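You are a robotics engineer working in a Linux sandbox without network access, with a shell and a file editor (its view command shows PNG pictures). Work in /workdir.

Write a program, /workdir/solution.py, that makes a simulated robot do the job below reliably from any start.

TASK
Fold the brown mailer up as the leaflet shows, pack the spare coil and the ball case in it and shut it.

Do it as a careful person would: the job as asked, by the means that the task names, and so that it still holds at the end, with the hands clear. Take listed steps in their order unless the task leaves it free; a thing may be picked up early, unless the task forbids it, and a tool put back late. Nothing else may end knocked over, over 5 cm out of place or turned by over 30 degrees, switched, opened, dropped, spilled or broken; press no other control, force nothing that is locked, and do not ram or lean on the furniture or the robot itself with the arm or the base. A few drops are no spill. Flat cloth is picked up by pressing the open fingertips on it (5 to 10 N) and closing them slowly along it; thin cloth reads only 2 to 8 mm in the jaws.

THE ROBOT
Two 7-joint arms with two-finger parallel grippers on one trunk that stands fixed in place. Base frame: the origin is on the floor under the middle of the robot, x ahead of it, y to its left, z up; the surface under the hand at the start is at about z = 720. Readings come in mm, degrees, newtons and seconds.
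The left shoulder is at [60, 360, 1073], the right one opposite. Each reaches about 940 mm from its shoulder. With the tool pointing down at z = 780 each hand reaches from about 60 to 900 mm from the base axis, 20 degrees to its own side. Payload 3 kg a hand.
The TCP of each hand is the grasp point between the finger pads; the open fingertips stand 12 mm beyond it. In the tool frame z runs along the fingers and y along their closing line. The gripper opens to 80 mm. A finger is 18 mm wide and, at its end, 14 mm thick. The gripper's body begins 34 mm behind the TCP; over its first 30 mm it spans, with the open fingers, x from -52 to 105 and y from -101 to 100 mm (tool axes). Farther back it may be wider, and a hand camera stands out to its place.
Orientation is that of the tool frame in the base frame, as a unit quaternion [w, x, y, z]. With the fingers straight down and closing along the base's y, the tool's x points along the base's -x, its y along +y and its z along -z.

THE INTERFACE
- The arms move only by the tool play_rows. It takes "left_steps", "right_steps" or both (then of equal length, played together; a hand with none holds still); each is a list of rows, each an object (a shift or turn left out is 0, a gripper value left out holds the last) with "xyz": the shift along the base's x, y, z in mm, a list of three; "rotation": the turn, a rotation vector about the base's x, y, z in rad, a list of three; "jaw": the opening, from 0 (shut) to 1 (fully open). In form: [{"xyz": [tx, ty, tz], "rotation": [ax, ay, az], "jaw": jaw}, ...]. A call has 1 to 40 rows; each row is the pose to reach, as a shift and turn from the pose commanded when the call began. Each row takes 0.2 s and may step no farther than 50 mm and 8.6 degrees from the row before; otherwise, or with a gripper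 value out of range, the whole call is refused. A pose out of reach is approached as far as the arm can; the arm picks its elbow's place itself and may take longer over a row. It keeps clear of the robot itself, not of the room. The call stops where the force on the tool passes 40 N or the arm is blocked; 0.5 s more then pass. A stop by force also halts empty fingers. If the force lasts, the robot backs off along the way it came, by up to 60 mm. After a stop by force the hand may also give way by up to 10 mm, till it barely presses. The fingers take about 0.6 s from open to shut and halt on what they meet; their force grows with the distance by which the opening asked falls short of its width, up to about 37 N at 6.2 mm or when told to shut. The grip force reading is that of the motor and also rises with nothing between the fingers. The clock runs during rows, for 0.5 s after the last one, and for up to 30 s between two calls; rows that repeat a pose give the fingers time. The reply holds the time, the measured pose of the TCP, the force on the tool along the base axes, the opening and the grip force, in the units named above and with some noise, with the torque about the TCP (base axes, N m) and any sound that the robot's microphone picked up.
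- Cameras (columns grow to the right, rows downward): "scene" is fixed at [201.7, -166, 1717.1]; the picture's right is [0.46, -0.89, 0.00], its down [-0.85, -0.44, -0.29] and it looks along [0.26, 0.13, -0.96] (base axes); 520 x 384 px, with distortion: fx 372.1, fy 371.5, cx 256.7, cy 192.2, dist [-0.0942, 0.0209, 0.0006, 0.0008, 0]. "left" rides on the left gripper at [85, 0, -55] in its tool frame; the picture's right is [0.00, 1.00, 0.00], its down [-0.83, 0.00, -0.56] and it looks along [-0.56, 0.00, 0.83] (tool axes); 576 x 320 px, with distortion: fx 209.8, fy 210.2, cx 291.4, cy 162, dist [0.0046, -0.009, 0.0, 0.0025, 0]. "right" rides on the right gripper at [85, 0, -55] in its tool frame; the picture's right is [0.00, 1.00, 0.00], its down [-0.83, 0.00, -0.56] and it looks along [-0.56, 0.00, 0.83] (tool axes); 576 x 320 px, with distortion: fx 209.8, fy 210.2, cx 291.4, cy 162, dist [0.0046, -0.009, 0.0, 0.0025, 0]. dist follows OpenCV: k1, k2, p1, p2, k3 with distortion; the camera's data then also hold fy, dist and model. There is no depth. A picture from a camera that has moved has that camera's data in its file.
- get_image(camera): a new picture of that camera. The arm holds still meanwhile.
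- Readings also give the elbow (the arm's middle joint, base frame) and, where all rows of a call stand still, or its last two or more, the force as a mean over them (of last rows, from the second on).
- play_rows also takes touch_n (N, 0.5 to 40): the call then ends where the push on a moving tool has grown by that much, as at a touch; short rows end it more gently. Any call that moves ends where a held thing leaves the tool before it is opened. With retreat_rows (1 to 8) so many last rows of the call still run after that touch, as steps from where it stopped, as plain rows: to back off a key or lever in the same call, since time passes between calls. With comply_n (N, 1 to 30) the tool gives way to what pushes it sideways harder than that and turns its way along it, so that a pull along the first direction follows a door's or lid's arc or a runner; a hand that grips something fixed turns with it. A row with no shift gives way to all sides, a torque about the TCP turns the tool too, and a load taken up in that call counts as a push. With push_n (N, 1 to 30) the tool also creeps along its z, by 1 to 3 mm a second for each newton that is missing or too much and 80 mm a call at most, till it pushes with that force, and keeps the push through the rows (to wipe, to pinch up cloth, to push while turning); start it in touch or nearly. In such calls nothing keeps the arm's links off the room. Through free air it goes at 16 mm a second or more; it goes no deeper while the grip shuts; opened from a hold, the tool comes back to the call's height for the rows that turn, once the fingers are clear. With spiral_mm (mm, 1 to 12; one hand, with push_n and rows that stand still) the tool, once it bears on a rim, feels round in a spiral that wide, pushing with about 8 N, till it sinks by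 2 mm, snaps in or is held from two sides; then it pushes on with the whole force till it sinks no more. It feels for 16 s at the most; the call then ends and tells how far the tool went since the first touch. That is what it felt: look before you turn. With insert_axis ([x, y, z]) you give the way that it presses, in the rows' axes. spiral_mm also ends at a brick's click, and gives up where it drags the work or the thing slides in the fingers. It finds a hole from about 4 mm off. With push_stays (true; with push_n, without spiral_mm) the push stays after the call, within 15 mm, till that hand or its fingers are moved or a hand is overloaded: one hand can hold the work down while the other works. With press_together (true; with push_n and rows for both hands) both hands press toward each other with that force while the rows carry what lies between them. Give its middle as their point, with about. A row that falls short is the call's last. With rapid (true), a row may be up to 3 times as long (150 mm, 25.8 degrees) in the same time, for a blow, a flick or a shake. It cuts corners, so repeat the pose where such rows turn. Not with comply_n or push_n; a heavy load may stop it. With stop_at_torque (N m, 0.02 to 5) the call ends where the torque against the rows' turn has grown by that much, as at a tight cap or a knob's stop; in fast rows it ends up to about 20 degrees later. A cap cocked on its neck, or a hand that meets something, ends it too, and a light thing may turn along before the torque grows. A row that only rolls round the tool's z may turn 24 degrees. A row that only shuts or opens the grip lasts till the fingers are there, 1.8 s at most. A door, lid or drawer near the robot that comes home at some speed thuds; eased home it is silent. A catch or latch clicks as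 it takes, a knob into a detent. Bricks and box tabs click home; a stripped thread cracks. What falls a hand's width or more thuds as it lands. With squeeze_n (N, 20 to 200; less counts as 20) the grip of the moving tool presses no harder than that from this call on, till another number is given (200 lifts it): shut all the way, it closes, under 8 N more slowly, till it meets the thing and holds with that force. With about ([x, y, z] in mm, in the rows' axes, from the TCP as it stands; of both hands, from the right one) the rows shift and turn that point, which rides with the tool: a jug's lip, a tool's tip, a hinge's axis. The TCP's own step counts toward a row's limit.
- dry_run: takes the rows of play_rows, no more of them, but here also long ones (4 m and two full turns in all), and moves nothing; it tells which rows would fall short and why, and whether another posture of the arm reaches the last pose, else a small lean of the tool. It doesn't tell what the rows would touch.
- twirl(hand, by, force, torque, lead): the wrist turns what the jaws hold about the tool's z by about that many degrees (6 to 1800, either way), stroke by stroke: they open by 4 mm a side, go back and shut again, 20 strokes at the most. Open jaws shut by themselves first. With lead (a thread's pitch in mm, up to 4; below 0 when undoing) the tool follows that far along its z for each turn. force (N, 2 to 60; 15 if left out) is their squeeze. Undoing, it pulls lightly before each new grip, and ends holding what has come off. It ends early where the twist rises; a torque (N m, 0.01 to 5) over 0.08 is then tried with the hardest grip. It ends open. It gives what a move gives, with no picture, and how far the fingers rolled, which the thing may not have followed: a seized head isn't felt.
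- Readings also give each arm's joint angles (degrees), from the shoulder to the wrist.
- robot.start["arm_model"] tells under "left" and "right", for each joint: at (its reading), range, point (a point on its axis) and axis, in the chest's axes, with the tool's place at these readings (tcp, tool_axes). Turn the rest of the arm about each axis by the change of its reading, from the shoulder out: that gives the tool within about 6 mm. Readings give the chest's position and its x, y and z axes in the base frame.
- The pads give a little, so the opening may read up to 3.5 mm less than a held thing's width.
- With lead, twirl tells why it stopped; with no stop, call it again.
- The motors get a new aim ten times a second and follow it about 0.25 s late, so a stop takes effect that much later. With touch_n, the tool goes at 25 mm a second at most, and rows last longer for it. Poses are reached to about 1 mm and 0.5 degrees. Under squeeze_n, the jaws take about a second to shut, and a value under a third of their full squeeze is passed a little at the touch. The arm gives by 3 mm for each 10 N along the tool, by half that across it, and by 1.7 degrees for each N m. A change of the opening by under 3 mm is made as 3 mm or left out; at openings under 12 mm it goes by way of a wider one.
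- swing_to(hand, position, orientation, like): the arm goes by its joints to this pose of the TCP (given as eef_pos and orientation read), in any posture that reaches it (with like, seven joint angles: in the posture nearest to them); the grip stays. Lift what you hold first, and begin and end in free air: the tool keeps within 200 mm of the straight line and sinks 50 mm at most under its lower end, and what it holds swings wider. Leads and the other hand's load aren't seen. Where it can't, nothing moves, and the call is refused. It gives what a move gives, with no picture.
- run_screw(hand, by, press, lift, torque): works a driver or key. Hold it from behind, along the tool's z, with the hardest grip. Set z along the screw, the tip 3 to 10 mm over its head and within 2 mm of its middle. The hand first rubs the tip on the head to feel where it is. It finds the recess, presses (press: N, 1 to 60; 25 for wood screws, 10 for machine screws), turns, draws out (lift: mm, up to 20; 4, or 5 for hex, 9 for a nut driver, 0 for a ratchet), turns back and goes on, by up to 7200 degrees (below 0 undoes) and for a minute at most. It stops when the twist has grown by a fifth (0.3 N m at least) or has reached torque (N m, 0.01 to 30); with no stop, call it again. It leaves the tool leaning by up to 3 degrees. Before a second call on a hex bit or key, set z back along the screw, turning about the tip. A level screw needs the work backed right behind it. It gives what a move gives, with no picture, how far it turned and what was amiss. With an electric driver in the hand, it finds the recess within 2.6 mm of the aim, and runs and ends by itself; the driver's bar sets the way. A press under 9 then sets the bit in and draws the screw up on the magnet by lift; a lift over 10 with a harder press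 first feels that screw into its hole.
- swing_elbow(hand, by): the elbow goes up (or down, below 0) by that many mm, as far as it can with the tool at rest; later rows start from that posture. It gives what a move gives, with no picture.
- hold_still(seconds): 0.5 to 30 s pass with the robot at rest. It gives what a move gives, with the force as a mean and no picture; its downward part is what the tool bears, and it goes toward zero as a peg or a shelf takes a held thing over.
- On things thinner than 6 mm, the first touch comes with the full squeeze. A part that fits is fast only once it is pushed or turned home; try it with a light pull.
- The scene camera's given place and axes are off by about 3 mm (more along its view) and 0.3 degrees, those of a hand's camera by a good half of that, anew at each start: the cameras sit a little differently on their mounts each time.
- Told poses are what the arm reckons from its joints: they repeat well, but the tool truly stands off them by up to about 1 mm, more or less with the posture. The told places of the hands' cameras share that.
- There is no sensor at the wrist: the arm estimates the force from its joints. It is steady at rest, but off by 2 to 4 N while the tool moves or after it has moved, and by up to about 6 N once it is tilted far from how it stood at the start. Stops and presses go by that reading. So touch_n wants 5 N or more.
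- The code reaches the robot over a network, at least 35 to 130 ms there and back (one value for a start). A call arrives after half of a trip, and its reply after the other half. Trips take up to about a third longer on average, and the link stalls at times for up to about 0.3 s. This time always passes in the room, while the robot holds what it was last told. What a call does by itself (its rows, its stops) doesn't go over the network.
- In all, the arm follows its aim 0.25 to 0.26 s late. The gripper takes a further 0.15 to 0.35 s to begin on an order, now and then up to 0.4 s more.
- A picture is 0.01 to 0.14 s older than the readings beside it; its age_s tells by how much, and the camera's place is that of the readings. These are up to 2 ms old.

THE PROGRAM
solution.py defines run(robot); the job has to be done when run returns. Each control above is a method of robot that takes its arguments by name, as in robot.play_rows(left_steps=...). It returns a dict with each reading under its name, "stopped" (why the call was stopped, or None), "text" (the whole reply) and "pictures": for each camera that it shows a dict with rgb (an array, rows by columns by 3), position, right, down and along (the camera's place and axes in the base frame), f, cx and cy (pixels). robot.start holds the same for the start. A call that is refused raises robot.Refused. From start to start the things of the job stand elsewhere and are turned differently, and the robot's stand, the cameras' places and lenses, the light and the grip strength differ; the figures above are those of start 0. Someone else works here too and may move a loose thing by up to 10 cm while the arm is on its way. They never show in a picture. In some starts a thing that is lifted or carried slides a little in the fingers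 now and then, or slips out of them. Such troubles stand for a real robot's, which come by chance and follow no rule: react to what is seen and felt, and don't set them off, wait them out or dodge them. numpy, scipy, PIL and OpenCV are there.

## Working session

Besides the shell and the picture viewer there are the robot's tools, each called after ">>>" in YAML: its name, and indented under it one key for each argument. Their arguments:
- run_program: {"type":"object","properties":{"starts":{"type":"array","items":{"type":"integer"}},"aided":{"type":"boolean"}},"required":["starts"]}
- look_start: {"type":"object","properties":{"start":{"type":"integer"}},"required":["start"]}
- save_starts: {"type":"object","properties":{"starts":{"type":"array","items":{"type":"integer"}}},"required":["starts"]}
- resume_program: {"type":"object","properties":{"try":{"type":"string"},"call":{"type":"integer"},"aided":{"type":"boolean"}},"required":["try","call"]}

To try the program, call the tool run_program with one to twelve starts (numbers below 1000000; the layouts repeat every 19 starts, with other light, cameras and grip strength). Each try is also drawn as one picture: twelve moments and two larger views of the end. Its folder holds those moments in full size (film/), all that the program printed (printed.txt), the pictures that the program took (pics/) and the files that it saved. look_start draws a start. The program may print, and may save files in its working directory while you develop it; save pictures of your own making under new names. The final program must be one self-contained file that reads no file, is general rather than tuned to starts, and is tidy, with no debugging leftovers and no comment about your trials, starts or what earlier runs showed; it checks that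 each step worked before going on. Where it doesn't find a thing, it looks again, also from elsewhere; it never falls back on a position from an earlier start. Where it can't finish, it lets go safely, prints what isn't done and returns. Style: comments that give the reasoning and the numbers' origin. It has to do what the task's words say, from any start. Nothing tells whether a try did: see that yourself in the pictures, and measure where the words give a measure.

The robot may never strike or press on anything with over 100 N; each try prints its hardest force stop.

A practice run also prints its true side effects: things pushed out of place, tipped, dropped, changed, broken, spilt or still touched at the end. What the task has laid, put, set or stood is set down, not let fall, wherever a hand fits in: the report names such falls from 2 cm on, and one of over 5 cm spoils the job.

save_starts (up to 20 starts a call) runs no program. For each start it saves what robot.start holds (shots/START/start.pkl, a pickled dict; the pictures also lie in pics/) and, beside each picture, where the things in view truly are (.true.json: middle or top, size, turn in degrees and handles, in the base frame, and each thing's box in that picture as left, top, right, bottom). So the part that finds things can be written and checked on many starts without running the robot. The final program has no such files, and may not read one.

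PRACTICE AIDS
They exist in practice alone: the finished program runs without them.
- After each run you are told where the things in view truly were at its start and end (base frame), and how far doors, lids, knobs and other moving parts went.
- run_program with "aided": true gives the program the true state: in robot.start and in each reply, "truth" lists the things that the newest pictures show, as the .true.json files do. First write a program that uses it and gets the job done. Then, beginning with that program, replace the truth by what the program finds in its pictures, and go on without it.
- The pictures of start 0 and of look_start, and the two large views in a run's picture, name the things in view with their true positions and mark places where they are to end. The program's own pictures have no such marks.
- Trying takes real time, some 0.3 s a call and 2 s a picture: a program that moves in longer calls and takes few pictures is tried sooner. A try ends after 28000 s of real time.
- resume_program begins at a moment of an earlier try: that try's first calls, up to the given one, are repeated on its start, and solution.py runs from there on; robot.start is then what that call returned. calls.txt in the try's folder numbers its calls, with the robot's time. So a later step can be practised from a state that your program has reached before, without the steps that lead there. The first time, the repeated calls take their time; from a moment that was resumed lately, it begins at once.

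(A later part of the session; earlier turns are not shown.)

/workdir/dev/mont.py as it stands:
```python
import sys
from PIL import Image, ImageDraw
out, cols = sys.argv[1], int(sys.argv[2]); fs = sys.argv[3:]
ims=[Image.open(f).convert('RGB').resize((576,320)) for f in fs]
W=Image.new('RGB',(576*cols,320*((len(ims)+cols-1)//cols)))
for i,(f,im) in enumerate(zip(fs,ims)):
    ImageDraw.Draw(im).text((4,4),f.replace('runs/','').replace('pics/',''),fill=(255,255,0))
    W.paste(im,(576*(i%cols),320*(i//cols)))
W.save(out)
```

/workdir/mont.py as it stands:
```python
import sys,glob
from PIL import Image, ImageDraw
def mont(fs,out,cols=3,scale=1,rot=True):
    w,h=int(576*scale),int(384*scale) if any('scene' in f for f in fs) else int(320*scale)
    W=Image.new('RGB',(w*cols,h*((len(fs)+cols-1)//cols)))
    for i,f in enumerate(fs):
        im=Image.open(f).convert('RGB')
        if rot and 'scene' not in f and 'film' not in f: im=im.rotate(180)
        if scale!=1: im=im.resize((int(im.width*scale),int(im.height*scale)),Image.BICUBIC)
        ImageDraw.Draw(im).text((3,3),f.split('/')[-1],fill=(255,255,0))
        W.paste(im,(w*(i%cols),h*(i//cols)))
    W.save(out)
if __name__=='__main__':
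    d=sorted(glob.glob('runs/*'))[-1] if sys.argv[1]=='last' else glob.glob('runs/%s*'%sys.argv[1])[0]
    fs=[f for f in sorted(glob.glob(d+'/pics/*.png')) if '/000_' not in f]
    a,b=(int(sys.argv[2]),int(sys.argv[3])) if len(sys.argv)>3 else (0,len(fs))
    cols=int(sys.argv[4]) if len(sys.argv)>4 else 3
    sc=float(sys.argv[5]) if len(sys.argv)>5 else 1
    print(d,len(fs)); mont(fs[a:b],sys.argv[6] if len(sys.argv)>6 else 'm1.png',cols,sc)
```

```bash
cd /workdir; sed -n 1016,1192p solution.py
```

```text
            return Pose(*self.on_back_wall(-EAR_HINGE - 2, 36, off, degrees), 90, (0, 33 - degrees))

        # The crease is stiffest as it first gives. Unless the base is held then, the ear may turn between the fingers.
        self.hold_down("right", (125, 0), 0, 25)
        start = self.mailer.get("back wall", 0)
        self.arms.travel({"left": crank(start, 70).but(jaw=40)}, self.box)
        self.go("left", crank(start), step=15)
        self.arms.pinch("left")
        self.go("left", *map(crank, np.linspace(start, 60, 21)))
        self.arms.wait(4)
        self.go("right", self.arms.at("right", self.box).but(z=60), Pose((170, 0), 130, 0, (25, 0)), step=15)
        self.draw_box("left", self.box_place())
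        grip = self.lid_grip("right", 56, along=192)  # the lid sags a little
        self.arms.travel({"right": grip.backed(40).but(jaw=80)}, self.box, height=200)
        self.go("right", grip, step=15)
        self.arms.pinch("right")
        self.lid_hand = "right"
        self.mailer.update(dict.fromkeys(("lid", "tuck flap", "left wing", "right wing"), 0))
        self.go("left", *map(crank, np.linspace(60, 52, 5)))  # so that the crease is slack when the ear is let go
        self.arms.grip("left", 30)
        self.go("left", crank(52).but(xy=(-95, 20), z=95), Pose((-200, -15), 130, -135))
        self.go("right", grip.but(z=grip.z - 8), step=2)  # down, to keep the base on the table
        self.retire("left")

    def stand_back_wall(self):
        """Bring the lid upright while the base is held. It goes slowly, to let the wall's crease creep."""
        self.hold_down("left", (-135, 0), 180, 25)
        for angle in (66, 76, 86):
            self.go("right", *(self.lid_grip("right", a, back=2) for a in np.linspace(angle - 6, angle, 8)), step=4)
        self.lean_lid(88)
        self.lean_lid(90)
        self.retire("left")

    def lean_lid(self, degrees):
        """Hold the lid at this angle, and bear down on it with 12 N, which keeps the box from sliding."""
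        self.bear_down(self.lid_hand, self.lid_grip(self.lid_hand, degrees, back=degrees - 90), 12)

    def take_lid(self, hand, x=48, along=192, lean=38):
        grip = self.lid_grip(hand, 90, along, x=x, lean=lean)
        self.arms.travel({hand: grip.backed(45).but(jaw=70)}, self.box, height=230)
        self.go(hand, grip, step=15)
        self.arms.pinch(hand)
        self.lid_hand = hand
        self.bear_down(hand, grip, 12)

    def drop_lid(self):
        """Take the force off the lid, and then let go of it."""
        hand, self.lid_hand = self.lid_hand, None
        now = self.arms.measured(hand, self.box)
        self.go(hand, now, step=2)
        self.arms.grip(hand, 50)
        self.go(hand, now.backed(50), step=15)
        self.retire(hand)

    # The side walls. Each is an outer wall, a narrow top and an inner wall, which rolls in over the two ears and
    # locks with two tabs in slots of the base.

    @staticmethod
    def straddle(side, out, z, lean, opening):
        """A hand that closes across a side wall, its outer pad's tip so far out from the wall's crease and z high."""
        out, z = vec(out, z) + opening / 2 * heading(180 - lean)
        return Pose((side * (HALF_BASE_X + out), SIDE_GRIP), z, -90, (side * lean, 0), jaw=opening).on_tip()

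    def raise_side(self, side):
        """Scoop the inner wall upright, pinch it, and raise the outer wall by it till that has a crease too."""
        hand, root = SIDE_HAND[side], WALL + WALL_TOP / 2

        def scoop(degrees, below, opening):
            """The outer finger behind the inner wall, reaching so far below its edge."""
            reach, z = (INNER_WALL + 2) * heading(degrees)
            if degrees > 60:  # a steep wall is met by the finger's tip, no longer by its side
                reach -= below / np.tan(np.radians(degrees))
            return self.straddle(side, root + reach, z - below, (90 - degrees) / 6, opening)

        def holding(outer):
            """The pinch 40 mm along the inner wall, which tips inward by a quarter of the outer wall's angle."""
            inner = 90 + outer / 4
            reach, z = WALL * heading(outer) + WALL_TOP * heading((outer + inner) / 2) + 40 * heading(inner)
            return Pose((side * (HALF_BASE_X + reach), SIDE_GRIP), z, -90, (side * (90 - inner), 0))

        self.arms.travel({hand: self.straddle(side, root + INNER_WALL + 14, 8, 12, 70)}, self.box)
        stages = (20, 12, 70), (35, 12, 60), (50, 13, 50), (65, 17, 40), (80, 24, 28), (90, 29, 16)
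        self.go(hand, *(scoop(*stage) for stage in stages), step=6)
        self.go(hand, holding(0).but(jaw=0), squeeze_n=200)
        self.arms.wait(0.5)
        self.go(hand, *map(holding, np.linspace(5, 88, 17)), step=6)
        self.arms.wait(6)
        self.go(hand, *map(holding, np.linspace(80, 45, 5)), step=10)  # back to where it rests
        self.arms.grip(hand, 50)
        now = self.arms.at(hand, self.box)
        self.go(hand, now.but(z=now.z + 45), self.straddle(side, 115, 115, 33, 45))

    def roll_side(self, side):
        """Roll the inner wall into the box, and press its tabs home.

        The outer finger pushes the outer wall upright. That runs the inner wall against the inner finger, which folds
        it down as the hand straightens. The gripper's body, 46 behind the tips, then rests on the wall's top.
        """
        hand, face = SIDE_HAND[side], CARD / 2
        path = ((115, 60, 33, 45), (50, 46, 33, 45), (face, 46, 33, 45), (face, 44, 16, 42), (face, 42, 0, 36),
                (face, 32, 0, 30), (face, 26, 0, 24))
        self.go(hand, *(self.straddle(side, *stage) for stage in path), step=6, turn=4, yielding=True)
        # The back ear lies under the wall's top only if its wall is upright. Any sooner, the wing would be in the way.
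        self.lean_lid(94)
        # The tabs are over their slots when the walls are 9.4 to 10 mm across. The opening that gives this depends on
        # the gripper's strength, so it is corrected from press to press. Shut fingers would take the push by friction.
        astride = self.straddle(side, face, 26, 0, WALL_TOP + CARD).but(jaw=None)
        jaw, locked = 8, self.arms.clicks + 2
        for _ in range(5):
            self.go(hand, astride.but(z=self.arms.measured(hand).z + 2, jaw=jaw), step=2, yielding=True)
            for force in (10, 13, 16, 20, 33, 33):  # gently at first, while the fingers still draw the wall in
                self.bear_down(hand, astride, force)
                self.arms.wait(1.5)
            jaw += -1.5 if self.arms.width(hand) > 10 else 0.7
            for force in (22, 31, 31):  # with the fingers off the wall, all of the push goes to the tabs
                self.bear_down(hand, astride.but(jaw=13), force)
                self.arms.wait(1)
            if self.arms.clicks >= locked:
                break
        self.lean_lid(90)
        self.bear_down(hand, astride, 0)
        self.arms.grip(hand, 30)
        self.go(hand, astride.but(z=90), Pose((side * 200, -15), 110, -90))
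        self.retire(hand)

    # Packing.

    def move_box(self, goal):
        """Pinch the side wall that leads the way, and draw the open box to the goal."""
        side = 1 if self.box.local(goal.xy)[0] > 0 else -1
        hand = SIDE_HAND[side]
        astride = Pose((side * (HALF_BASE_X - WALL_TOP / 2), SIDE_GRIP), 42, -90, (0, -PACK_LEAN), jaw=40).on_tip()
        self.arms.travel({hand: astride.but(z=110)}, self.box, height=250)
        self.go(hand, astride, step=15, knocks=0)
        self.arms.pinch(hand, 20)
        self.draw_box(hand, goal)
        self.arms.grip(hand, 40)
        self.retire()

    def take_for_packing(self, name):
        """A grip that is too wide or too slanting for the box serves to put the thing where it can be taken anew."""
        for _ in range(2):
            hand = self.take(name)
            now, narrow = self.arms.at(hand), self.arms.width(hand) < min(ITEMS[name].widths.values()) + 5
            if narrow and abs(now.lean @ heading(now.camera) - PACK_LEAN) < 4:
                return hand
            self.set_aside(name, hand)
        raise Trouble("the %s could not be taken the right way" % name)

    def pack(self, name):
        """Carry the thing low over the table, lift it over the side wall, and lower it as far as the hand goes.

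        The gripper is wider than the box, so it stops just above the walls. That leaves 14 mm under the thing, and
        the fingertips above the one that is already in.
        """
        hand = self.take_for_packing(name)
        side, now = SIDE[hand], self.arms.at(hand, self.box)
        place = Pose((ITEMS[name].x, -2), 22.5, -90, (0, -PACK_LEAN)).on_tip()
        over, low = place.but(z=98), now.but(z=now.z + 24)
        wide = low.but(xy=(side * max(side * low.xy[0], HAND_ROOM), low.xy[1]))
        beside = place.but(xy=(side * HAND_ROOM, -15), z=low.z)
        self.go(hand, low, wide, low.but(xy=beside.xy), beside, step=25)
        self.go(hand, beside.but(xy=(side * 160, -15)), over.but(xy=(side * 145, -15)), over, step=25)
        try:
            self.go(hand, place, step=8, knocks=0)
        except Trouble:
            if self.arms.width(hand) > 20:  # still held, so it is set down rather than let go up here
                self.go(hand, over, step=10)
                self.set_aside(name, hand)
            raise
        self.arms.grip(hand, self.arms.width(hand) + 7)
        self.go(hand, place.but(z=100))

    def look_inside(self):
        """Look into the box from above for each thing's colour, counted in parts of that thing's outline."""
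        self.arms.travel({"left": Pose((0, -25), 190, -90, jaw=80)}, self.box, 190)
        view = View(*self.arms.snapshot("left"), self.edge)
```

```bash
cd /workdir; d=runs/098_start308/pics; python3 dev/mont.py /tmp/m2.png 2 $d/024_left.png $d/025_right.png $d/040_left.png $d/041_right.png $d/073_left.png $d/074_right.png
```

```text
(no output)
```

View /tmp/m2.png

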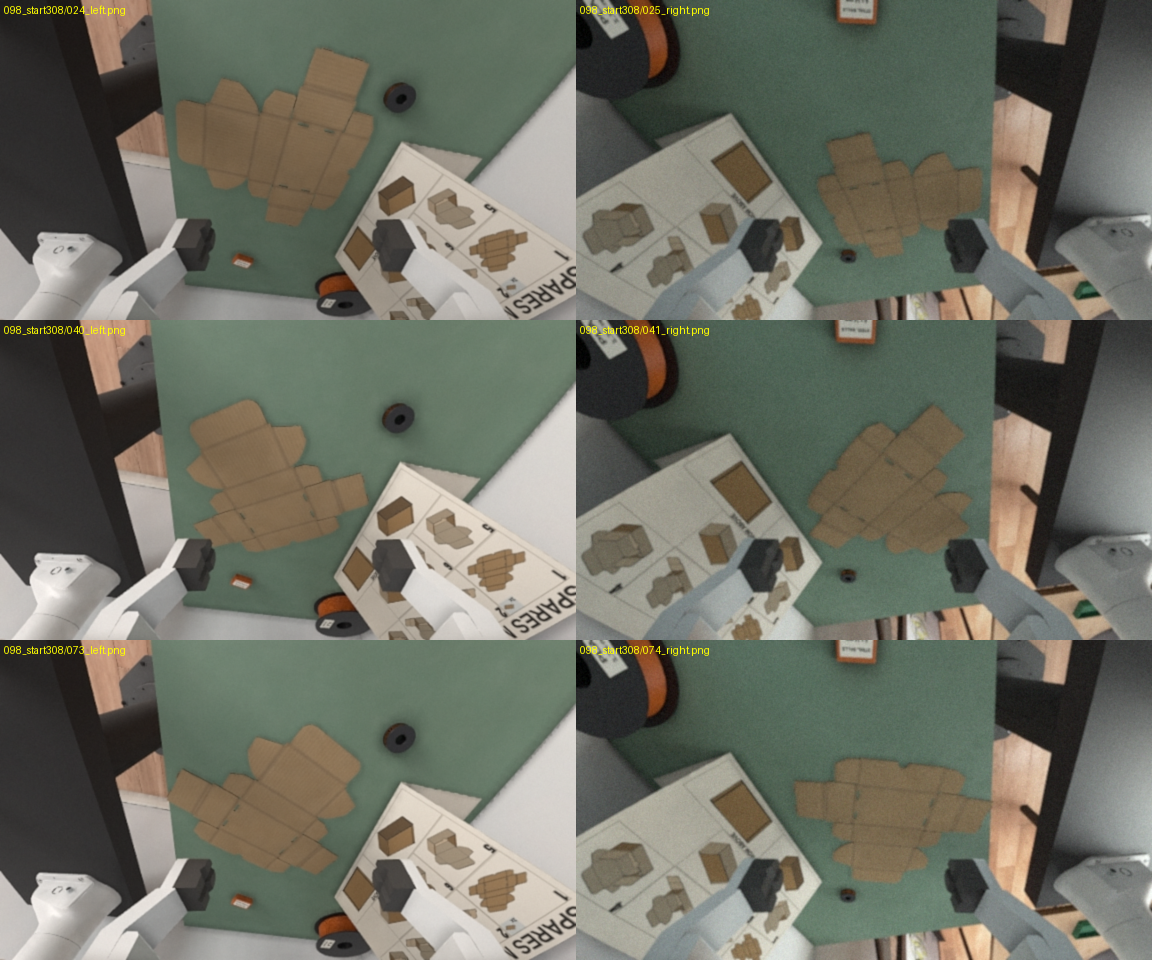

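>>> run_program:
  starts: [205,310,311,312,313,314,315,316,317,318]

```text
start 205: the program ran to its end; ended at 962 s after 459 calls; force stops 3, the hardest at 40 N; side effects: none; picture: runs/099_start205/film.png
truly, at the start (base frame, mm): brown mailer middle [491.0, 86.0, 721.0], turned -125.0 degrees; spare coil middle [633.0, 281.0, 729.0], turned -51.0 degrees; brown mailer inside top [494.0, 84.0, 723.0], turned -125.0 degrees; ball case middle [600.0, -195.0, 729.0], turned -172.0 degrees; brown mailer left front ear middle [487.0, 222.0, 721.0], turned to -0.0 degrees (shut 90.0, open 0.0); brown mailer left outer wall middle [560.0, 183.0, 721.0], turned to -0.0 degrees (shut 90.0, open 0.0); brown mailer left wall top middle [579.0, 211.0, 721.0], turned to 0.0 degrees (shut 90.0, open 0.0); brown mailer left inner wall middle [599.0, 238.0, 721.0], turned to 0.0 degrees (shut 90.0, open 0.0); brown mailer front wall middle [423.0, 134.0, 721.0], turned to 0.0 degrees (shut 90.0, open 0.0); brown mailer left back ear middle [620.0, 127.0, 721.0], turned to 0.0 degrees (shut 90.0, open 0.0); brown mailer right lid wing middle [568.0, -90.0, 721.0], turned to 0.0 degrees (shut 90.0, open 0.0); brown mailer back wall middle [559.0, 38.0, 721.0], turned to -0.0 degrees (shut 90.0, open 0.0); brown mailer right front ear middle [362.0, 45.0, 721.0], turned to -0.0 degrees (shut 90.0, open 0.0); brown mailer right back ear middle [495.0, -49.0, 721.0], turned to 0.0 degrees (shut 90.0, open 0.0); brown mailer right outer wall middle [422.0, -11.0, 721.0], turned to -0.0 degrees (shut 90.0, open 0.0); brown mailer left lid wing middle [683.0, 72.0, 721.0], turned to 0.0 degrees (shut 90.0, open 0.0)
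truly, at the end (base frame, mm): brown mailer left wall top middle [513.0, 107.0, 783.0], turned to 87.8 degrees (shut 90.0, open 0.0); brown mailer right wall top middle [507.0, -63.0, 783.0], turned to 88.3 degrees (shut 90.0, open 0.0); brown mailer left outer wall middle [513.0, 110.0, 752.0], turned to 89.5 degrees (shut 90.0, open 0.0); brown mailer left lid wing middle [514.0, 98.0, 758.0], turned to 91.9 degrees (shut 90.0, open 0.0); brown mailer right outer wall middle [507.0, -67.0, 752.0], turned to 89.5 degrees (shut 90.0, open 0.0); brown mailer right lid wing middle [509.0, -55.0, 758.0], turned to 91.5 degrees (shut 90.0, open 0.0); brown mailer left inner wall middle [512.0, 103.0, 753.0], turned to 91.5 degrees (shut 90.0, open 0.0); brown mailer right inner wall middle [507.0, -59.0, 753.0], turned to 91.0 degrees (shut 90.0, open 0.0); brown mailer lid middle [510.0, 22.0, 780.0], turned to 91.5 degrees (shut 90.0, open 0.0); brown mailer back wall middle [562.0, 20.0, 752.0], turned to 91.1 degrees (shut 90.0, open 0.0); brown mailer front wall middle [457.0, 23.0, 752.0], turned to 89.3 degrees (shut 90.0, open 0.0)
truly, parts that move: brown mailer left front ear turns from 90 (shut) to 0 (open) degrees: -0 at the start, -28.6 to 142.5 on the way, 89.4 at the end; brown mailer left outer wall turns from 90 (shut) to 0 (open) degrees: -0 at the start, -0.2 to 90.5 on the way, 89.5 at the end; brown mailer left wall top turns from 90 (shut) to 0 (open) degrees: 0 at the start, -0.7 to 89.6 on the way, 87.8 at the end; brown mailer left inner wall turns from 90 (shut) to 0 (open) degrees: 0 at the start, 0 to 131 on the way, 91.5 at the end; brown mailer front wall turns from 90 (shut) to 0 (open) degrees: 0 at the start, 0 to 147.2 on the way,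 89.3 at the end; brown mailer left back ear turns from 90 (shut) to 0 (open) degrees: 0 at the start, -0.1 to 146.5 on the way, 89.5 at the end; brown mailer right lid wing turns from 90 (shut) to 0 (open) degrees: 0 at the start, 0 to 153.9 on the way, 91.5 at the end; brown mailer back wall turns from 90 (shut) to 0 (open) degrees: -0 at the start, -0 to 91.3 on the way, 91.1 at the end
The mailer is folded, packed and shut.

start 310: the program ran to its end; ended at 968 s after 445 calls; force stops 0; side effects: none; picture: runs/099_start310/film.png
truly, at the start (base frame, mm): brown mailer middle [710.0, 143.0, 721.0], turned 104.0 degrees; spare coil middle [676.0, 418.0, 729.0], turned -150.0 degrees; brown mailer inside top [706.0, 142.0, 723.0], turned 104.0 degrees; ball case middle [708.0, -247.0, 729.0], turned -167.0 degrees; brown mailer left lid wing middle [574.0, 7.0, 721.0], turned to 0.0 degrees (shut 90.0, open 0.0); brown mailer tuck flap middle [475.0, 85.0, 721.0], turned to -0.0 degrees (shut 90.0, open 0.0); brown mailer right lid wing middle [526.0, 200.0, 721.0], turned to 0.0 degrees (shut 90.0, open 0.0); brown mailer lid middle [550.0, 104.0, 721.0], turned to -0.0 degrees (shut 90.0, open 0.0); brown mailer left back ear middle [656.0, 19.0, 721.0], turned to 0.0 degrees (shut 90.0, open 0.0); brown mailer right back ear middle [605.0, 229.0, 721.0], turned to 0.0 degrees (shut 90.0, open 0.0); brown mailer right inner wall middle [665.0, 324.0, 721.0], turned to 0.0 degrees (shut 90.0, open 0.0); brown mailer back wall middle [629.0, 123.0, 721.0], turned to -0.0 degrees (shut 90.0, open 0.0); brown mailer right wall top middle [673.0, 292.0, 721.0], turned to 0.0 degrees (shut 90.0, open 0.0); brown mailer right outer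 wall middle [681.0, 259.0, 721.0], turned to -0.0 degrees (shut 90.0, open 0.0); brown mailer left wall top middle [746.0, -5.0, 721.0], turned to 0.0 degrees (shut 90.0, open 0.0); brown mailer left inner wall middle [754.0, -38.0, 721.0], turned to 0.0 degrees (shut 90.0, open 0.0)
truly, at the end (base frame, mm): brown mailer left wall top middle [550.0, 111.0, 783.0], turned to 88.6 degrees (shut 90.0, open 0.0); brown mailer right wall top middle [549.0, -59.0, 783.0], turned to 88.1 degrees (shut 90.0, open 0.0); brown mailer left outer wall middle [551.0, 114.0, 752.0], turned to 89.5 degrees (shut 90.0, open 0.0); brown mailer right outer wall middle [549.0, -63.0, 752.0], turned to 89.5 degrees (shut 90.0, open 0.0); brown mailer left lid wing middle [552.0, 102.0, 758.0], turned to 92.1 degrees (shut 90.0, open 0.0); brown mailer right lid wing middle [550.0, -51.0, 758.0], turned to 91.3 degrees (shut 90.0, open 0.0); brown mailer left inner wall middle [550.0, 107.0, 753.0], turned to 90.7 degrees (shut 90.0, open 0.0); brown mailer right inner wall middle [549.0, -56.0, 753.0], turned to 91.2 degrees (shut 90.0, open 0.0); brown mailer lid middle [550.0, 26.0, 780.0], turned to 91.5 degrees (shut 90.0, open 0.0); brown mailer front wall middle [497.0, 26.0, 752.0], turned to 89.3 degrees (shut 90.0, open 0.0); brown mailer back wall middle [602.0, 25.0, 752.0], turned to 91.1 degrees (shut 90.0, open 0.0)
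truly, parts that move: brown mailer left lid wing turns from 90 (shut) to 0 (open) degrees: 0 at the start, 0 to 154.8 on the way, 92.1 at the end; brown mailer tuck flap turns from 90 (shut) to 0 (open) degrees: -0 at the start, -7.4 to 117.7 on the way, 88.1 at the end; brown mailer right lid wing turns from 90 (shut) to 0 (open) degrees: 0 at the start, 0 to 153.8 on the way, 91.3 at the end; brown mailer lid turns from 90 (shut) to 0 (open) degrees: -0 at the start, -0.9 to 91.5 on the way, 91.5 at the end; brown mailer left back ear turns from 90 (shut) to 0 (open) degrees: 0 at the start, 0 to 145.9 on the way, 89.5 at the end; brown mailer right back ear turns from 90 (shut) to 0 (open) degrees: 0 at the start, 0 to 145.6 on the way, 89.5 at the end; brown mailer right inner wall turns from 90 (shut) to 0 (open) degrees: 0 at the start, 0 to 137.9 on the way, 91.2 at the end; brown mailer back wall turns from 90 (shut) to 0 (open) degrees: -0 at the start, -0 to 91.3 on the way, 91.1 at the end
The mailer is folded, packed and shut.

start 311: the program ran to its end; ended at 908 s after 437 calls; force stops 0; side effects: none; picture: runs/099_start311/film.png
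truly, at the start (base frame, mm): brown mailer middle [521.0, 25.0, 721.0], turned -95.0 degrees; spare coil middle [614.0, 223.0, 729.0], turned -171.0 degrees; brown mailer inside top [525.0, 25.0, 723.0], turned -95.0 degrees; ball case middle [662.0, -241.0, 729.0], turned -132.0 degrees; brown mailer left wall top middle [535.0, 177.0, 721.0], turned to 0.0 degrees (shut 90.0, open 0.0); brown mailer left inner wall middle [538.0, 210.0, 721.0], turned to 0.0 degrees (shut 90.0, open 0.0); brown mailer left outer wall middle [532.0, 144.0, 721.0], turned to -0.0 degrees (shut 90.0, open 0.0); brown mailer left front ear middle [450.0, 140.0, 721.0], turned to -0.0 degrees (shut 90.0, open 0.0); brown mailer right inner wall middle [504.0, -160.0, 721.0], turned to 0.0 degrees (shut 90.0, open 0.0); brown mailer right back ear middle [592.0, -90.0, 721.0], turned to 0.0 degrees (shut 90.0, open 0.0); brown mailer right wall top middle [507.0, -127.0, 721.0], turned to 0.0 degrees (shut 90.0, open 0.0); brown mailer left back ear middle [612.0, 125.0, 721.0], turned to 0.0 degrees (shut 90.0, open 0.0); brown mailer right outer wall middle [510.0, -93.0, 721.0], turned to -0.0 degrees (shut 90.0, open 0.0); brown mailer right lid wing middle [676.0, -89.0, 721.0], turned to 0.0 degrees (shut 90.0, open 0.0); brown mailer front wall middle [439.0, 33.0, 721.0], turned to 0.0 degrees (shut 90.0, open 0.0); brown mailer back wall middle [604.0, 18.0, 721.0], turned to -0.0 degrees (shut 90.0, open 0.0)
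truly, at the end (base frame, mm): brown mailer right wall top middle [509.0, -58.0, 783.0], turned to 88.1 degrees (shut 90.0, open 0.0); brown mailer left wall top middle [512.0, 112.0, 783.0], turned to 89.0 degrees (shut 90.0, open 0.0); brown mailer right outer wall middle [509.0, -62.0, 752.0], turned to 89.5 degrees (shut 90.0, open 0.0); brown mailer right lid wing middle [510.0, -49.0, 758.0], turned to 92.1 degrees (shut 90.0, open 0.0); brown mailer left outer wall middle [512.0, 115.0, 752.0], turned to 89.5 degrees (shut 90.0, open 0.0); brown mailer left lid wing middle [513.0, 104.0, 758.0], turned to 90.7 degrees (shut 90.0, open 0.0); brown mailer right inner wall middle [509.0, -54.0, 753.0], turned to 91.2 degrees (shut 90.0, open 0.0); brown mailer left inner wall middle [512.0, 108.0, 753.0], turned to 90.3 degrees (shut 90.0, open 0.0); brown mailer lid middle [511.0, 27.0, 780.0], turned to 91.5 degrees (shut 90.0, open 0.0); brown mailer back wall middle [562.0, 26.0, 752.0], turned to 91.1 degrees (shut 90.0, open 0.0); brown mailer front wall middle [457.0, 28.0, 752.0], turned to 89.3 degrees (shut 90.0, open 0.0)
truly, parts that move: brown mailer left wall top turns from 90 (shut) to 0 (open) degrees: 0 at the start, -0.8 to 91 on the way, 89 at the end; brown mailer left inner wall turns from 90 (shut) to 0 (open) degrees: 0 at the start, 0 to 132 on the way, 90.3 at the end; brown mailer left outer wall turns from 90 (shut) to 0 (open) degrees: -0 at the start, -2.8 to 90.5 on the way, 89.5 at the end; brown mailer left front ear turns from 90 (shut) to 0 (open) degrees: -0 at the start, -34.8 to 142.4 on the way, 89.4 at the end; brown mailer right inner wall turns from 90 (shut) to 0 (open) degrees: 0 at the start, 0 to 137.6 on the way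, 91.2 at the end; brown mailer right back ear turns from 90 (shut) to 0 (open) degrees: 0 at the start, 0 to 145.9 on the way, 89.5 at the end; brown mailer right wall top turns from 90 (shut) to 0 (open) degrees: 0 at the start, -0.4 to 89.7 on the way, 88.1 at the end; brown mailer left back ear turns from 90 (shut) to 0 (open) degrees: 0 at the start, 0 to 146.7 on the way, 89.5 at the end
The mailer is folded, packed and shut.

start 312: the program ran to its end; ended at 962 s after 478 calls; force stops 9, the hardest at 40 N; side effects: none; picture: runs/099_start312/film.png
truly, at the start (base frame, mm): brown mailer middle [508.0, 38.0, 721.0], turned -168.0 degrees; spare coil middle [549.0, 324.0, 729.0], turned 80.0 degrees; brown mailer inside top [509.0, 34.0, 723.0], turned -168.0 degrees; ball case middle [539.0, -274.0, 729.0], turned -93.0 degrees; brown mailer front wall middle [490.0, 118.0, 721.0], turned to 0.0 degrees (shut 90.0, open 0.0); brown mailer left front ear middle [596.0, 140.0, 721.0], turned to -0.0 degrees (shut 90.0, open 0.0); brown mailer right front ear middle [385.0, 94.0, 721.0], turned to -0.0 degrees (shut 90.0, open 0.0); brown mailer left outer wall middle [624.0, 63.0, 721.0], turned to -0.0 degrees (shut 90.0, open 0.0); brown mailer tuck flap middle [559.0, -199.0, 721.0], turned to -0.0 degrees (shut 90.0, open 0.0); brown mailer left wall top middle [657.0, 70.0, 721.0], turned to 0.0 degrees (shut 90.0, open 0.0); brown mailer lid middle [543.0, -123.0, 721.0], turned to -0.0 degrees (shut 90.0, open 0.0); brown mailer right lid wing middle [446.0, -144.0, 721.0], turned to 0.0 degrees (shut 90.0, open 0.0); brown mailer left inner wall middle [690.0, 77.0, 721.0], turned to 0.0 degrees (shut 90.0, open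 0.0); brown mailer right outer wall middle [391.0, 12.0, 721.0], turned to -0.0 degrees (shut 90.0, open 0.0); brown mailer left lid wing middle [640.0, -102.0, 721.0], turned to 0.0 degrees (shut 90.0, open 0.0); brown mailer right wall top middle [358.0, 5.0, 721.0], turned to -0.0 degrees (shut 90.0, open 0.0)
truly, at the end (base frame, mm): brown mailer left wall top middle [508.0, 110.0, 783.0], turned to 88.2 degrees (shut 90.0, open 0.0); brown mailer right wall top middle [504.0, -60.0, 783.0], turned to 88.2 degrees (shut 90.0, open 0.0); brown mailer left outer wall middle [508.0, 114.0, 752.0], turned to 89.5 degrees (shut 90.0, open 0.0); brown mailer left lid wing middle [509.0, 101.0, 758.0], turned to 91.6 degrees (shut 90.0, open 0.0); brown mailer right outer wall middle [503.0, -63.0, 752.0], turned to 89.5 degrees (shut 90.0, open 0.0); brown mailer right lid wing middle [505.0, -52.0, 758.0], turned to 90.0 degrees (shut 90.0, open 0.0); brown mailer left inner wall middle [508.0, 106.0, 753.0], turned to 91.1 degrees (shut 90.0, open 0.0); brown mailer right inner wall middle [504.0, -56.0, 753.0], turned to 91.1 degrees (shut 90.0, open 0.0); brown mailer lid middle [506.0, 25.0, 780.0], turned to 91.5 degrees (shut 90.0, open 0.0); brown mailer back wall middle [558.0, 24.0, 752.0], turned to 91.1 degrees (shut 90.0, open 0.0); brown mailer front wall middle [453.0, 26.0, 752.0], turned to 89.3 degrees (shut 90.0, open 0.0)
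truly, parts that move: brown mailer front wall turns from 90 (shut) to 0 (open) degrees: 0 at the start, -0.1 to 143.7 on the way, 89.3 at the end; brown mailer left front ear turns from 90 (shut) to 0 (open) degrees: -0 at the start, -20.4 to 143.4 on the way, 89.4 at the end; brown mailer right front ear turns from 90 (shut) to 0 (open) degrees: -0 at the start, -20.4 to 142.1 on the way, 89.4 at the end; brown mailer left outer wall turns from 90 (shut) to 0 (open) degrees: -0 at the start, -2.9 to 90.5 on the way, 89.5 at the end; brown mailer tuck flap turns from 90 (shut) to 0 (open) degrees: -0 at the start, -8.4 to 109.9 on the way, 88.1 at the end; brown mailer left wall top turns from 90 (shut) to 0 (open) degrees: 0 at the start, -1 to 90 on the way, 88.2 at the end; brown mailer lid turns from 90 (shut) to 0 (open) degrees: -0 at the start, -4.2 to 91.5 on the way, 91.5 at the end; brown mailer right lid wing turns from 90 (shut) to 0 (open) degrees: 0 at the start, 0 to 151.4 on the way, 90 at the end
Trouble: stopped in row 7 (right hand): the force on the tool passed its limit at 40 N (the readings are from after the stop); the commanded pose is now the measured one.
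The mailer is folded, packed and shut.

start 313: the program ran to its end; ended at 937 s after 445 calls; force stops 2, the hardest at 40 N; side effects: none; picture: runs/099_start313/film.png
truly, at the start (base frame, mm): brown mailer middle [504.0, 99.0, 721.0], turned -169.0 degrees; spare coil middle [509.0, 328.0, 729.0], turned -86.0 degrees; brown mailer inside top [505.0, 95.0, 723.0], turned -169.0 degrees; ball case middle [554.0, -368.0, 729.0], turned -57.0 degrees; brown mailer tuck flap middle [551.0, -138.0, 721.0], turned to -0.0 degrees (shut 90.0, open 0.0); brown mailer front wall middle [488.0, 180.0, 721.0], turned to 0.0 degrees (shut 90.0, open 0.0); brown mailer right front ear middle [383.0, 159.0, 721.0], turned to -0.0 degrees (shut 90.0, open 0.0); brown mailer lid middle [536.0, -62.0, 721.0], turned to -0.0 degrees (shut 90.0, open 0.0); brown mailer left front ear middle [595.0, 200.0, 721.0], turned to -0.0 degrees (shut 90.0, open 0.0); brown mailer left lid wing middle [633.0, -43.0, 721.0], turned to 0.0 degrees (shut 90.0, open 0.0); brown mailer right lid wing middle [438.0, -81.0, 721.0], turned to 0.0 degrees (shut 90.0, open 0.0); brown mailer right outer wall middle [388.0, 76.0, 721.0], turned to -0.0 degrees (shut 90.0, open 0.0); brown mailer left outer wall middle [621.0, 122.0, 721.0], turned to -0.0 degrees (shut 90.0, open 0.0); brown mailer right wall top middle [354.0, 70.0, 721.0], turned to 0.0 degrees (shut 90.0, open 0.0); brown mailer back wall middle [520.0, 18.0, 721.0], turned to -0.0 degrees (shut 90.0, open 0.0); brown mailer left wall top middle [654.0, 129.0, 721.0], turned to 0.0 degrees (shut 90.0, open 0.0)
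truly, at the end (base frame, mm): brown mailer right wall top middle [521.0, -65.0, 783.0], turned to 86.7 degrees (shut 90.0, open 0.0); brown mailer left wall top middle [525.0, 105.0, 783.0], turned to 88.3 degrees (shut 90.0, open 0.0); brown mailer right outer wall middle [521.0, -68.0, 752.0], turned to 89.6 degrees (shut 90.0, open 0.0); brown mailer left outer wall middle [525.0, 109.0, 752.0], turned to 89.5 degrees (shut 90.0, open 0.0); brown mailer right lid wing middle [522.0, -56.0, 758.0], turned to 91.6 degrees (shut 90.0, open 0.0); brown mailer left lid wing middle [526.0, 96.0, 758.0], turned to 91.6 degrees (shut 90.0, open 0.0); brown mailer right inner wall middle [521.0, -61.0, 753.0], turned to 92.6 degrees (shut 90.0, open 0.0); brown mailer left inner wall middle [525.0, 101.0, 753.0], turned to 91.1 degrees (shut 90.0, open 0.0); brown mailer lid middle [523.0, 20.0, 780.0], turned to 91.5 degrees (shut 90.0, open 0.0); brown mailer front wall middle [470.0, 21.0, 752.0], turned to 89.3 degrees (shut 90.0, open 0.0); brown mailer back wall middle [575.0, 19.0, 752.0], turned to 91.1 degrees (shut 90.0, open 0.0); leaflet middle [821.0, 20.0, 853.0], turned -93.0 degrees
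truly, parts that move: brown mailer tuck flap turns from 90 (shut) to 0 (open) degrees: -0 at the start, -8.6 to 111.9 on the way, 88.1 at the end; brown mailer front wall turns from 90 (shut) to 0 (open) degrees: 0 at the start, -0.1 to 146.8 on the way, 89.3 at the end; brown mailer right front ear turns from 90 (shut) to 0 (open) degrees: -0 at the start, -27.9 to 143.1 on the way, 89.5 at the end; brown mailer lid turns from 90 (shut) to 0 (open) degrees: -0 at the start, -4.1 to 91.5 on the way, 91.5 at the end; brown mailer left front ear turns from 90 (shut) to 0 (open) degrees: -0 at the start, -27.9 to 143.6 on the way, 89.4 at the end; brown mailer left lid wing turns from 90 (shut) to 0 (open) degrees: 0 at the start, 0 to 154.2 on the way, 91.6 at the end; brown mailer right lid wing turns from 90 (shut) to 0 (open) degrees: 0 at the start, 0 to 154.3 on the way, 91.6 at the end; brown mailer right outer wall turns from 90 (shut) to 0 (open) degrees: -0 at the start, -0.2 to 90.5 on the way, 89.6 at the end
The mailer is folded, packed and shut.

start 314: the program ran to its end; ended at 872 s after 416 calls; force stops 0; side effects: none; picture: runs/099_start314/film.png
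truly, at the start (base frame, mm): brown mailer middle [530.0, 34.0, 721.0], turned 170.0 degrees; spare coil middle [583.0, 333.0, 729.0], turned -48.0 degrees; brown mailer inside top [529.0, 30.0, 723.0], turned 170.0 degrees; ball case middle [619.0, -319.0, 729.0], turned 13.0 degrees; brown mailer left lid wing middle [599.0, -145.0, 721.0], turned to 0.0 degrees (shut 90.0, open 0.0); brown mailer tuck flap middle [488.0, -204.0, 721.0], turned to -0.0 degrees (shut 90.0, open 0.0); brown mailer lid middle [502.0, -128.0, 721.0], turned to -0.0 degrees (shut 90.0, open 0.0); brown mailer left back ear middle [622.0, -65.0, 721.0], turned to 0.0 degrees (shut 90.0, open 0.0); brown mailer back wall middle [516.0, -48.0, 721.0], turned to -0.0 degrees (shut 90.0, open 0.0); brown mailer front wall middle [544.0, 116.0, 721.0], turned to 0.0 degrees (shut 90.0, open 0.0); brown mailer right lid wing middle [404.0, -111.0, 721.0], turned to 0.0 degrees (shut 90.0, open 0.0); brown mailer right front ear middle [438.0, 133.0, 721.0], turned to -0.0 degrees (shut 90.0, open 0.0); brown mailer left outer wall middle [647.0, 14.0, 721.0], turned to -0.0 degrees (shut 90.0, open 0.0); brown mailer left wall top middle [681.0, 8.0, 721.0], turned to 0.0 degrees (shut 90.0, open 0.0); brown mailer left inner wall middle [713.0, 2.0, 721.0], turned to 0.0 degrees (shut 90.0, open 0.0); brown mailer left front ear middle [650.0, 96.0, 721.0], turned to -0.0 degrees (shut 90.0, open 0.0)
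truly, at the end (base frame, mm): brown mailer left wall top middle [513.0, 112.0, 783.0], turned to 88.3 degrees (shut 90.0, open 0.0); brown mailer right wall top middle [506.0, -58.0, 783.0], turned to 88.4 degrees (shut 90.0, open 0.0); brown mailer left outer wall middle [513.0, 116.0, 752.0], turned to 89.5 degrees (shut 90.0, open 0.0); brown mailer right outer wall middle [506.0, -61.0, 752.0], turned to 89.5 degrees (shut 90.0, open 0.0); brown mailer right lid wing middle [508.0, -49.0, 758.0], turned to 91.4 degrees (shut 90.0, open 0.0); brown mailer left lid wing middle [514.0, 103.0, 758.0], turned to 92.0 degrees (shut 90.0, open 0.0); brown mailer left inner wall middle [513.0, 109.0, 753.0], turned to 91.0 degrees (shut 90.0, open 0.0); brown mailer right inner wall middle [506.0, -54.0, 753.0], turned to 90.9 degrees (shut 90.0, open 0.0); brown mailer lid middle [510.0, 27.0, 780.0], turned to 91.5 degrees (shut 90.0, open 0.0); brown mailer back wall middle [561.0, 25.0, 752.0], turned to 91.1 degrees (shut 90.0, open 0.0); brown mailer front wall middle [457.0, 29.0, 752.0], turned to 89.3 degrees (shut 90.0, open 0.0)
truly, parts that move: brown mailer left lid wing turns from 90 (shut) to 0 (open) degrees: 0 at the start, 0 to 154.3 on the way, 92 at the end; brown mailer tuck flap turns from 90 (shut) to 0 (open) degrees: -0 at the start, -7.9 to 113.4 on the way, 88.1 at the end; brown mailer lid turns from 90 (shut) to 0 (open) degrees: -0 at the start, -0.1 to 91.5 on the way, 91.5 at the end; brown mailer left back ear turns from 90 (shut) to 0 (open) degrees: 0 at the start, 0 to 146.4 on the way, 89.5 at the end; brown mailer back wall turns from 90 (shut) to 0 (open) degrees: -0 at the start, -0 to 91.3 on the way, 91.1 at the end; brown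 mailer front wall turns from 90 (shut) to 0 (open) degrees: 0 at the start, -0.1 to 147 on the way, 89.3 at the end; brown mailer right lid wing turns from 90 (shut) to 0 (open) degrees: 0 at the start, 0 to 153.5 on the way, 91.4 at the end; brown mailer right front ear turns from 90 (shut) to 0 (open) degrees: -0 at the start, -27.9 to 143.2 on the way, 89.4 at the end
The mailer is folded, packed and shut.

start 315: the program ran to its end; ended at 991 s after 470 calls; force stops 1, the hardest at 40 N; side effects: none; picture: runs/099_start315/film.png
truly, at the start (base frame, mm): brown mailer middle [504.0, -37.0, 721.0], turned 26.0 degrees; spare coil middle [603.0, 268.0, 729.0], turned 33.0 degrees; brown mailer inside top [502.0, -34.0, 723.0], turned 26.0 degrees; ball case middle [537.0, -367.0, 729.0], turned 96.0 degrees; brown mailer left front ear middle [442.0, -158.0, 721.0], turned to -0.0 degrees (shut 90.0, open 0.0); brown mailer front wall middle [540.0, -112.0, 721.0], turned to 0.0 degrees (shut 90.0, open 0.0); brown mailer left outer wall middle [397.0, -89.0, 721.0], turned to -0.0 degrees (shut 90.0, open 0.0); brown mailer left wall top middle [366.0, -104.0, 721.0], turned to -0.0 degrees (shut 90.0, open 0.0); brown mailer left inner wall middle [336.0, -119.0, 721.0], turned to -0.0 degrees (shut 90.0, open 0.0); brown mailer right lid wing middle [521.0, 154.0, 721.0], turned to 0.0 degrees (shut 90.0, open 0.0); brown mailer tuck flap middle [398.0, 181.0, 721.0], turned to -0.0 degrees (shut 90.0, open 0.0); brown mailer lid middle [432.0, 111.0, 721.0], turned to -0.0 degrees (shut 90.0, open 0.0); brown mailer right front ear middle [636.0, -63.0, 721.0], turned to -0.0 degrees (shut 90.0, open 0.0); brown mailer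 right back ear middle [565.0, 83.0, 721.0], turned to 0.0 degrees (shut 90.0, open 0.0); brown mailer back wall middle [467.0, 38.0, 721.0], turned to -0.0 degrees (shut 90.0, open 0.0); brown mailer left back ear middle [371.0, -11.0, 721.0], turned to 0.0 degrees (shut 90.0, open 0.0)
truly, at the end (base frame, mm): brown mailer left wall top middle [511.0, 109.0, 783.0], turned to 89.1 degrees (shut 90.0, open 0.0); brown mailer right wall top middle [507.0, -61.0, 783.0], turned to 88.2 degrees (shut 90.0, open 0.0); brown mailer left outer wall middle [511.0, 113.0, 752.0], turned to 89.5 degrees (shut 90.0, open 0.0); brown mailer right outer wall middle [507.0, -64.0, 752.0], turned to 89.5 degrees (shut 90.0, open 0.0); brown mailer left lid wing middle [512.0, 100.0, 758.0], turned to 91.6 degrees (shut 90.0, open 0.0); brown mailer right lid wing middle [509.0, -52.0, 758.0], turned to 92.1 degrees (shut 90.0, open 0.0); brown mailer left inner wall middle [511.0, 105.0, 753.0], turned to 90.2 degrees (shut 90.0, open 0.0); brown mailer right inner wall middle [508.0, -57.0, 753.0], turned to 91.1 degrees (shut 90.0, open 0.0); brown mailer lid middle [510.0, 24.0, 780.0], turned to 91.5 degrees (shut 90.0, open 0.0); brown mailer back wall middle [561.0, 23.0, 752.0], turned to 91.1 degrees (shut 90.0, open 0.0); brown mailer front wall middle [456.0, 25.0, 752.0], turned to 89.3 degrees (shut 90.0, open 0.0)
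truly, parts that move: brown mailer left front ear turns from 90 (shut) to 0 (open) degrees: -0 at the start, -27.5 to 143 on the way, 89.4 at the end; brown mailer front wall turns from 90 (shut) to 0 (open) degrees: 0 at the start, 0 to 146.2 on the way, 89.3 at the end; brown mailer left outer wall turns from 90 (shut) to 0 (open) degrees: -0 at the start, -1.7 to 90.5 on the way, 89.5 at the end; brown mailer left wall top turns from 90 (shut) to 0 (open) degrees: -0 at the start, -0.9 to 90.9 on the way, 89.1 at the end; brown mailer left inner wall turns from 90 (shut) to 0 (open) degrees: -0 at the start, -0 to 134 on the way, 90.2 at the end; brown mailer right lid wing turns from 90 (shut) to 0 (open) degrees: 0 at the start, 0 to 154.5 on the way, 92.1 at the end; brown mailer tuck flap turns from 90 (shut) to 0 (open) degrees: -0 at the start, -8.2 to 117.8 on the way, 88.1 at the end; brown mailer lid turns from 90 (shut) to 0 (open) degrees: -0 at the start, -3.6 to 91.5 on the way, 91.5 at the end
Trouble: the case is not between the fingers.
The mailer is folded, packed and shut.

start 316: the program ran to its end; ended at 914 s after 434 calls; force stops 1, the hardest at 40 N; side effects: none; picture: runs/099_start316/film.png
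truly, at the start (base frame, mm): brown mailer middle [412.0, 16.0, 721.0], turned -78.0 degrees; spare coil middle [576.0, 246.0, 729.0], turned 111.0 degrees; brown mailer inside top [416.0, 16.0, 723.0], turned -78.0 degrees; ball case middle [616.0, -269.0, 729.0], turned 99.0 degrees; brown mailer right inner wall middle [451.0, -166.0, 721.0], turned to 0.0 degrees (shut 90.0, open 0.0); brown mailer right wall top middle [444.0, -134.0, 721.0], turned to 0.0 degrees (shut 90.0, open 0.0); brown mailer right outer wall middle [437.0, -101.0, 721.0], turned to -0.0 degrees (shut 90.0, open 0.0); brown mailer right back ear middle [515.0, -73.0, 721.0], turned to 0.0 degrees (shut 90.0, open 0.0); brown mailer right front ear middle [355.0, -107.0, 721.0], turned to -0.0 degrees (shut 90.0, open 0.0); brown mailer right lid wing middle [594.0, -47.0, 721.0], turned to 0.0 degrees (shut 90.0, open 0.0); brown mailer left lid wing middle [553.0, 147.0, 721.0], turned to 0.0 degrees (shut 90.0, open 0.0); brown mailer back wall middle [494.0, 33.0, 721.0], turned to -0.0 degrees (shut 90.0, open 0.0); brown mailer front wall middle [332.0, -2.0, 721.0], turned to 0.0 degrees (shut 90.0, open 0.0); brown mailer left back ear middle [470.0, 138.0, 721.0], turned to 0.0 degrees (shut 90.0, open 0.0); brown mailer lid middle [573.0, 50.0, 721.0], turned to -0.0 degrees (shut 90.0, open 0.0); brown mailer tuck flap middle [649.0, 66.0, 721.0], turned to -0.0 degrees (shut 90.0, open 0.0)
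truly, at the end (base frame, mm): brown mailer left wall top middle [513.0, 109.0, 783.0], turned to 88.3 degrees (shut 90.0, open 0.0); brown mailer right wall top middle [504.0, -61.0, 783.0], turned to 87.7 degrees (shut 90.0, open 0.0); brown mailer left outer wall middle [513.0, 113.0, 752.0], turned to 89.5 degrees (shut 90.0, open 0.0); brown mailer right outer wall middle [504.0, -64.0, 752.0], turned to 89.5 degrees (shut 90.0, open 0.0); brown mailer left lid wing middle [513.0, 101.0, 758.0], turned to 91.5 degrees (shut 90.0, open 0.0); brown mailer right lid wing middle [506.0, -52.0, 758.0], turned to 91.7 degrees (shut 90.0, open 0.0); brown mailer left inner wall middle [512.0, 106.0, 753.0], turned to 91.0 degrees (shut 90.0, open 0.0); brown mailer right inner wall middle [504.0, -57.0, 753.0], turned to 91.6 degrees (shut 90.0, open 0.0); brown mailer lid middle [509.0, 24.0, 780.0], turned to 91.5 degrees (shut 90.0, open 0.0); brown mailer back wall middle [560.0, 22.0, 752.0], turned to 91.1 degrees (shut 90.0, open 0.0); brown mailer front wall middle [455.0, 27.0, 752.0], turned to 89.3 degrees (shut 90.0, open 0.0); leaflet middle [821.0, -16.0, 853.0], turned -92.0 degrees
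truly, parts that move: brown mailer right inner wall turns from 90 (shut) to 0 (open) degrees: 0 at the start, 0 to 137.9 on the way, 91.6 at the end; brown mailer right wall top turns from 90 (shut) to 0 (open) degrees: 0 at the start, -0.3 to 89.1 on the way, 87.7 at the end; brown mailer right outer wall turns from 90 (shut) to 0 (open) degrees: -0 at the start, -2.6 to 90.5 on the way, 89.5 at the end; brown mailer right back ear turns from 90 (shut) to 0 (open) degrees: 0 at the start, 0 to 144.6 on the way, 89.5 at the end; brown mailer right front ear turns from 90 (shut) to 0 (open) degrees: -0 at the start, -36.4 to 143.3 on the way, 89.4 at the end; brown mailer right lid wing turns from 90 (shut) to 0 (open) degrees: 0 at the start, 0 to 154.4 on the way, 91.7 at the end; brown mailer left lid wing turns from 90 (shut) to 0 (open) degrees: 0 at the start, 0 to 153.9 on the way, 91.5 at the end; brown mailer back wall turns from 90 (shut) to 0 (open) degrees: -0 at the start, -0 to 91.3 on the way, 91.1 at the end
The mailer is folded, packed and shut.

start 317: the program ran to its end; ended at 1131 s after 551 calls; force stops 4, the hardest at 40 N; side effects: none; picture: runs/099_start317/film.png
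truly, at the start (base frame, mm): brown mailer middle [593.0, 75.0, 721.0], turned -132.0 degrees; spare coil middle [721.0, 412.0, 729.0], turned -151.0 degrees; brown mailer inside top [596.0, 72.0, 723.0], turned -132.0 degrees; ball case middle [704.0, -171.0, 729.0], turned 99.0 degrees; brown mailer right back ear middle [582.0, -60.0, 721.0], turned to 0.0 degrees (shut 90.0, open 0.0); brown mailer right lid wing middle [650.0, -109.0, 721.0], turned to 0.0 degrees (shut 90.0, open 0.0); brown mailer right outer wall middle [514.0, -14.0, 721.0], turned to -0.0 degrees (shut 90.0, open 0.0); brown mailer right wall top middle [491.0, -39.0, 721.0], turned to 0.0 degrees (shut 90.0, open 0.0); brown mailer right inner wall middle [469.0, -64.0, 721.0], turned to 0.0 degrees (shut 90.0, open 0.0); brown mailer back wall middle [655.0, 20.0, 721.0], turned to -0.0 degrees (shut 90.0, open 0.0); brown mailer lid middle [716.0, -34.0, 721.0], turned to -0.0 degrees (shut 90.0, open 0.0); brown mailer left front ear middle [604.0, 210.0, 721.0], turned to -0.0 degrees (shut 90.0, open 0.0); brown mailer tuck flap middle [774.0, -86.0, 721.0], turned to -0.0 degrees (shut 90.0, open 0.0); brown mailer right front ear middle [460.0, 49.0, 721.0], turned to -0.0 degrees (shut 90.0, open 0.0); brown mailer front wall middle [531.0, 130.0, 721.0], turned to 0.0 degrees (shut 90.0, open 0.0); brown mailer left wall top middle [695.0, 189.0, 721.0], turned to 0.0 degrees (shut 90.0, open 0.0)
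truly, at the end (base frame, mm): brown mailer left wall top middle [570.0, 104.0, 783.0], turned to 86.5 degrees (shut 90.0, open 0.0); brown mailer right wall top middle [562.0, -66.0, 783.0], turned to 88.3 degrees (shut 90.0, open 0.0); brown mailer left outer wall middle [570.0, 107.0, 752.0], turned to 89.6 degrees (shut 90.0, open 0.0); brown mailer right outer wall middle [561.0, -69.0, 752.0], turned to 89.5 degrees (shut 90.0, open 0.0); brown mailer left lid wing middle [571.0, 95.0, 758.0], turned to 91.8 degrees (shut 90.0, open 0.0); brown mailer right lid wing middle [563.0, -57.0, 758.0], turned to 91.4 degrees (shut 90.0, open 0.0); brown mailer left inner wall middle [570.0, 100.0, 753.0], turned to 92.8 degrees (shut 90.0, open 0.0); brown mailer right inner wall middle [562.0, -62.0, 753.0], turned to 91.0 degrees (shut 90.0, open 0.0); brown mailer lid middle [566.0, 19.0, 780.0], turned to 91.5 degrees (shut 90.0, open 0.0); brown mailer front wall middle [513.0, 22.0, 752.0], turned to 89.3 degrees (shut 90.0, open 0.0); brown mailer back wall middle [618.0, 17.0, 752.0], turned to 91.1 degrees (shut 90.0, open 0.0)
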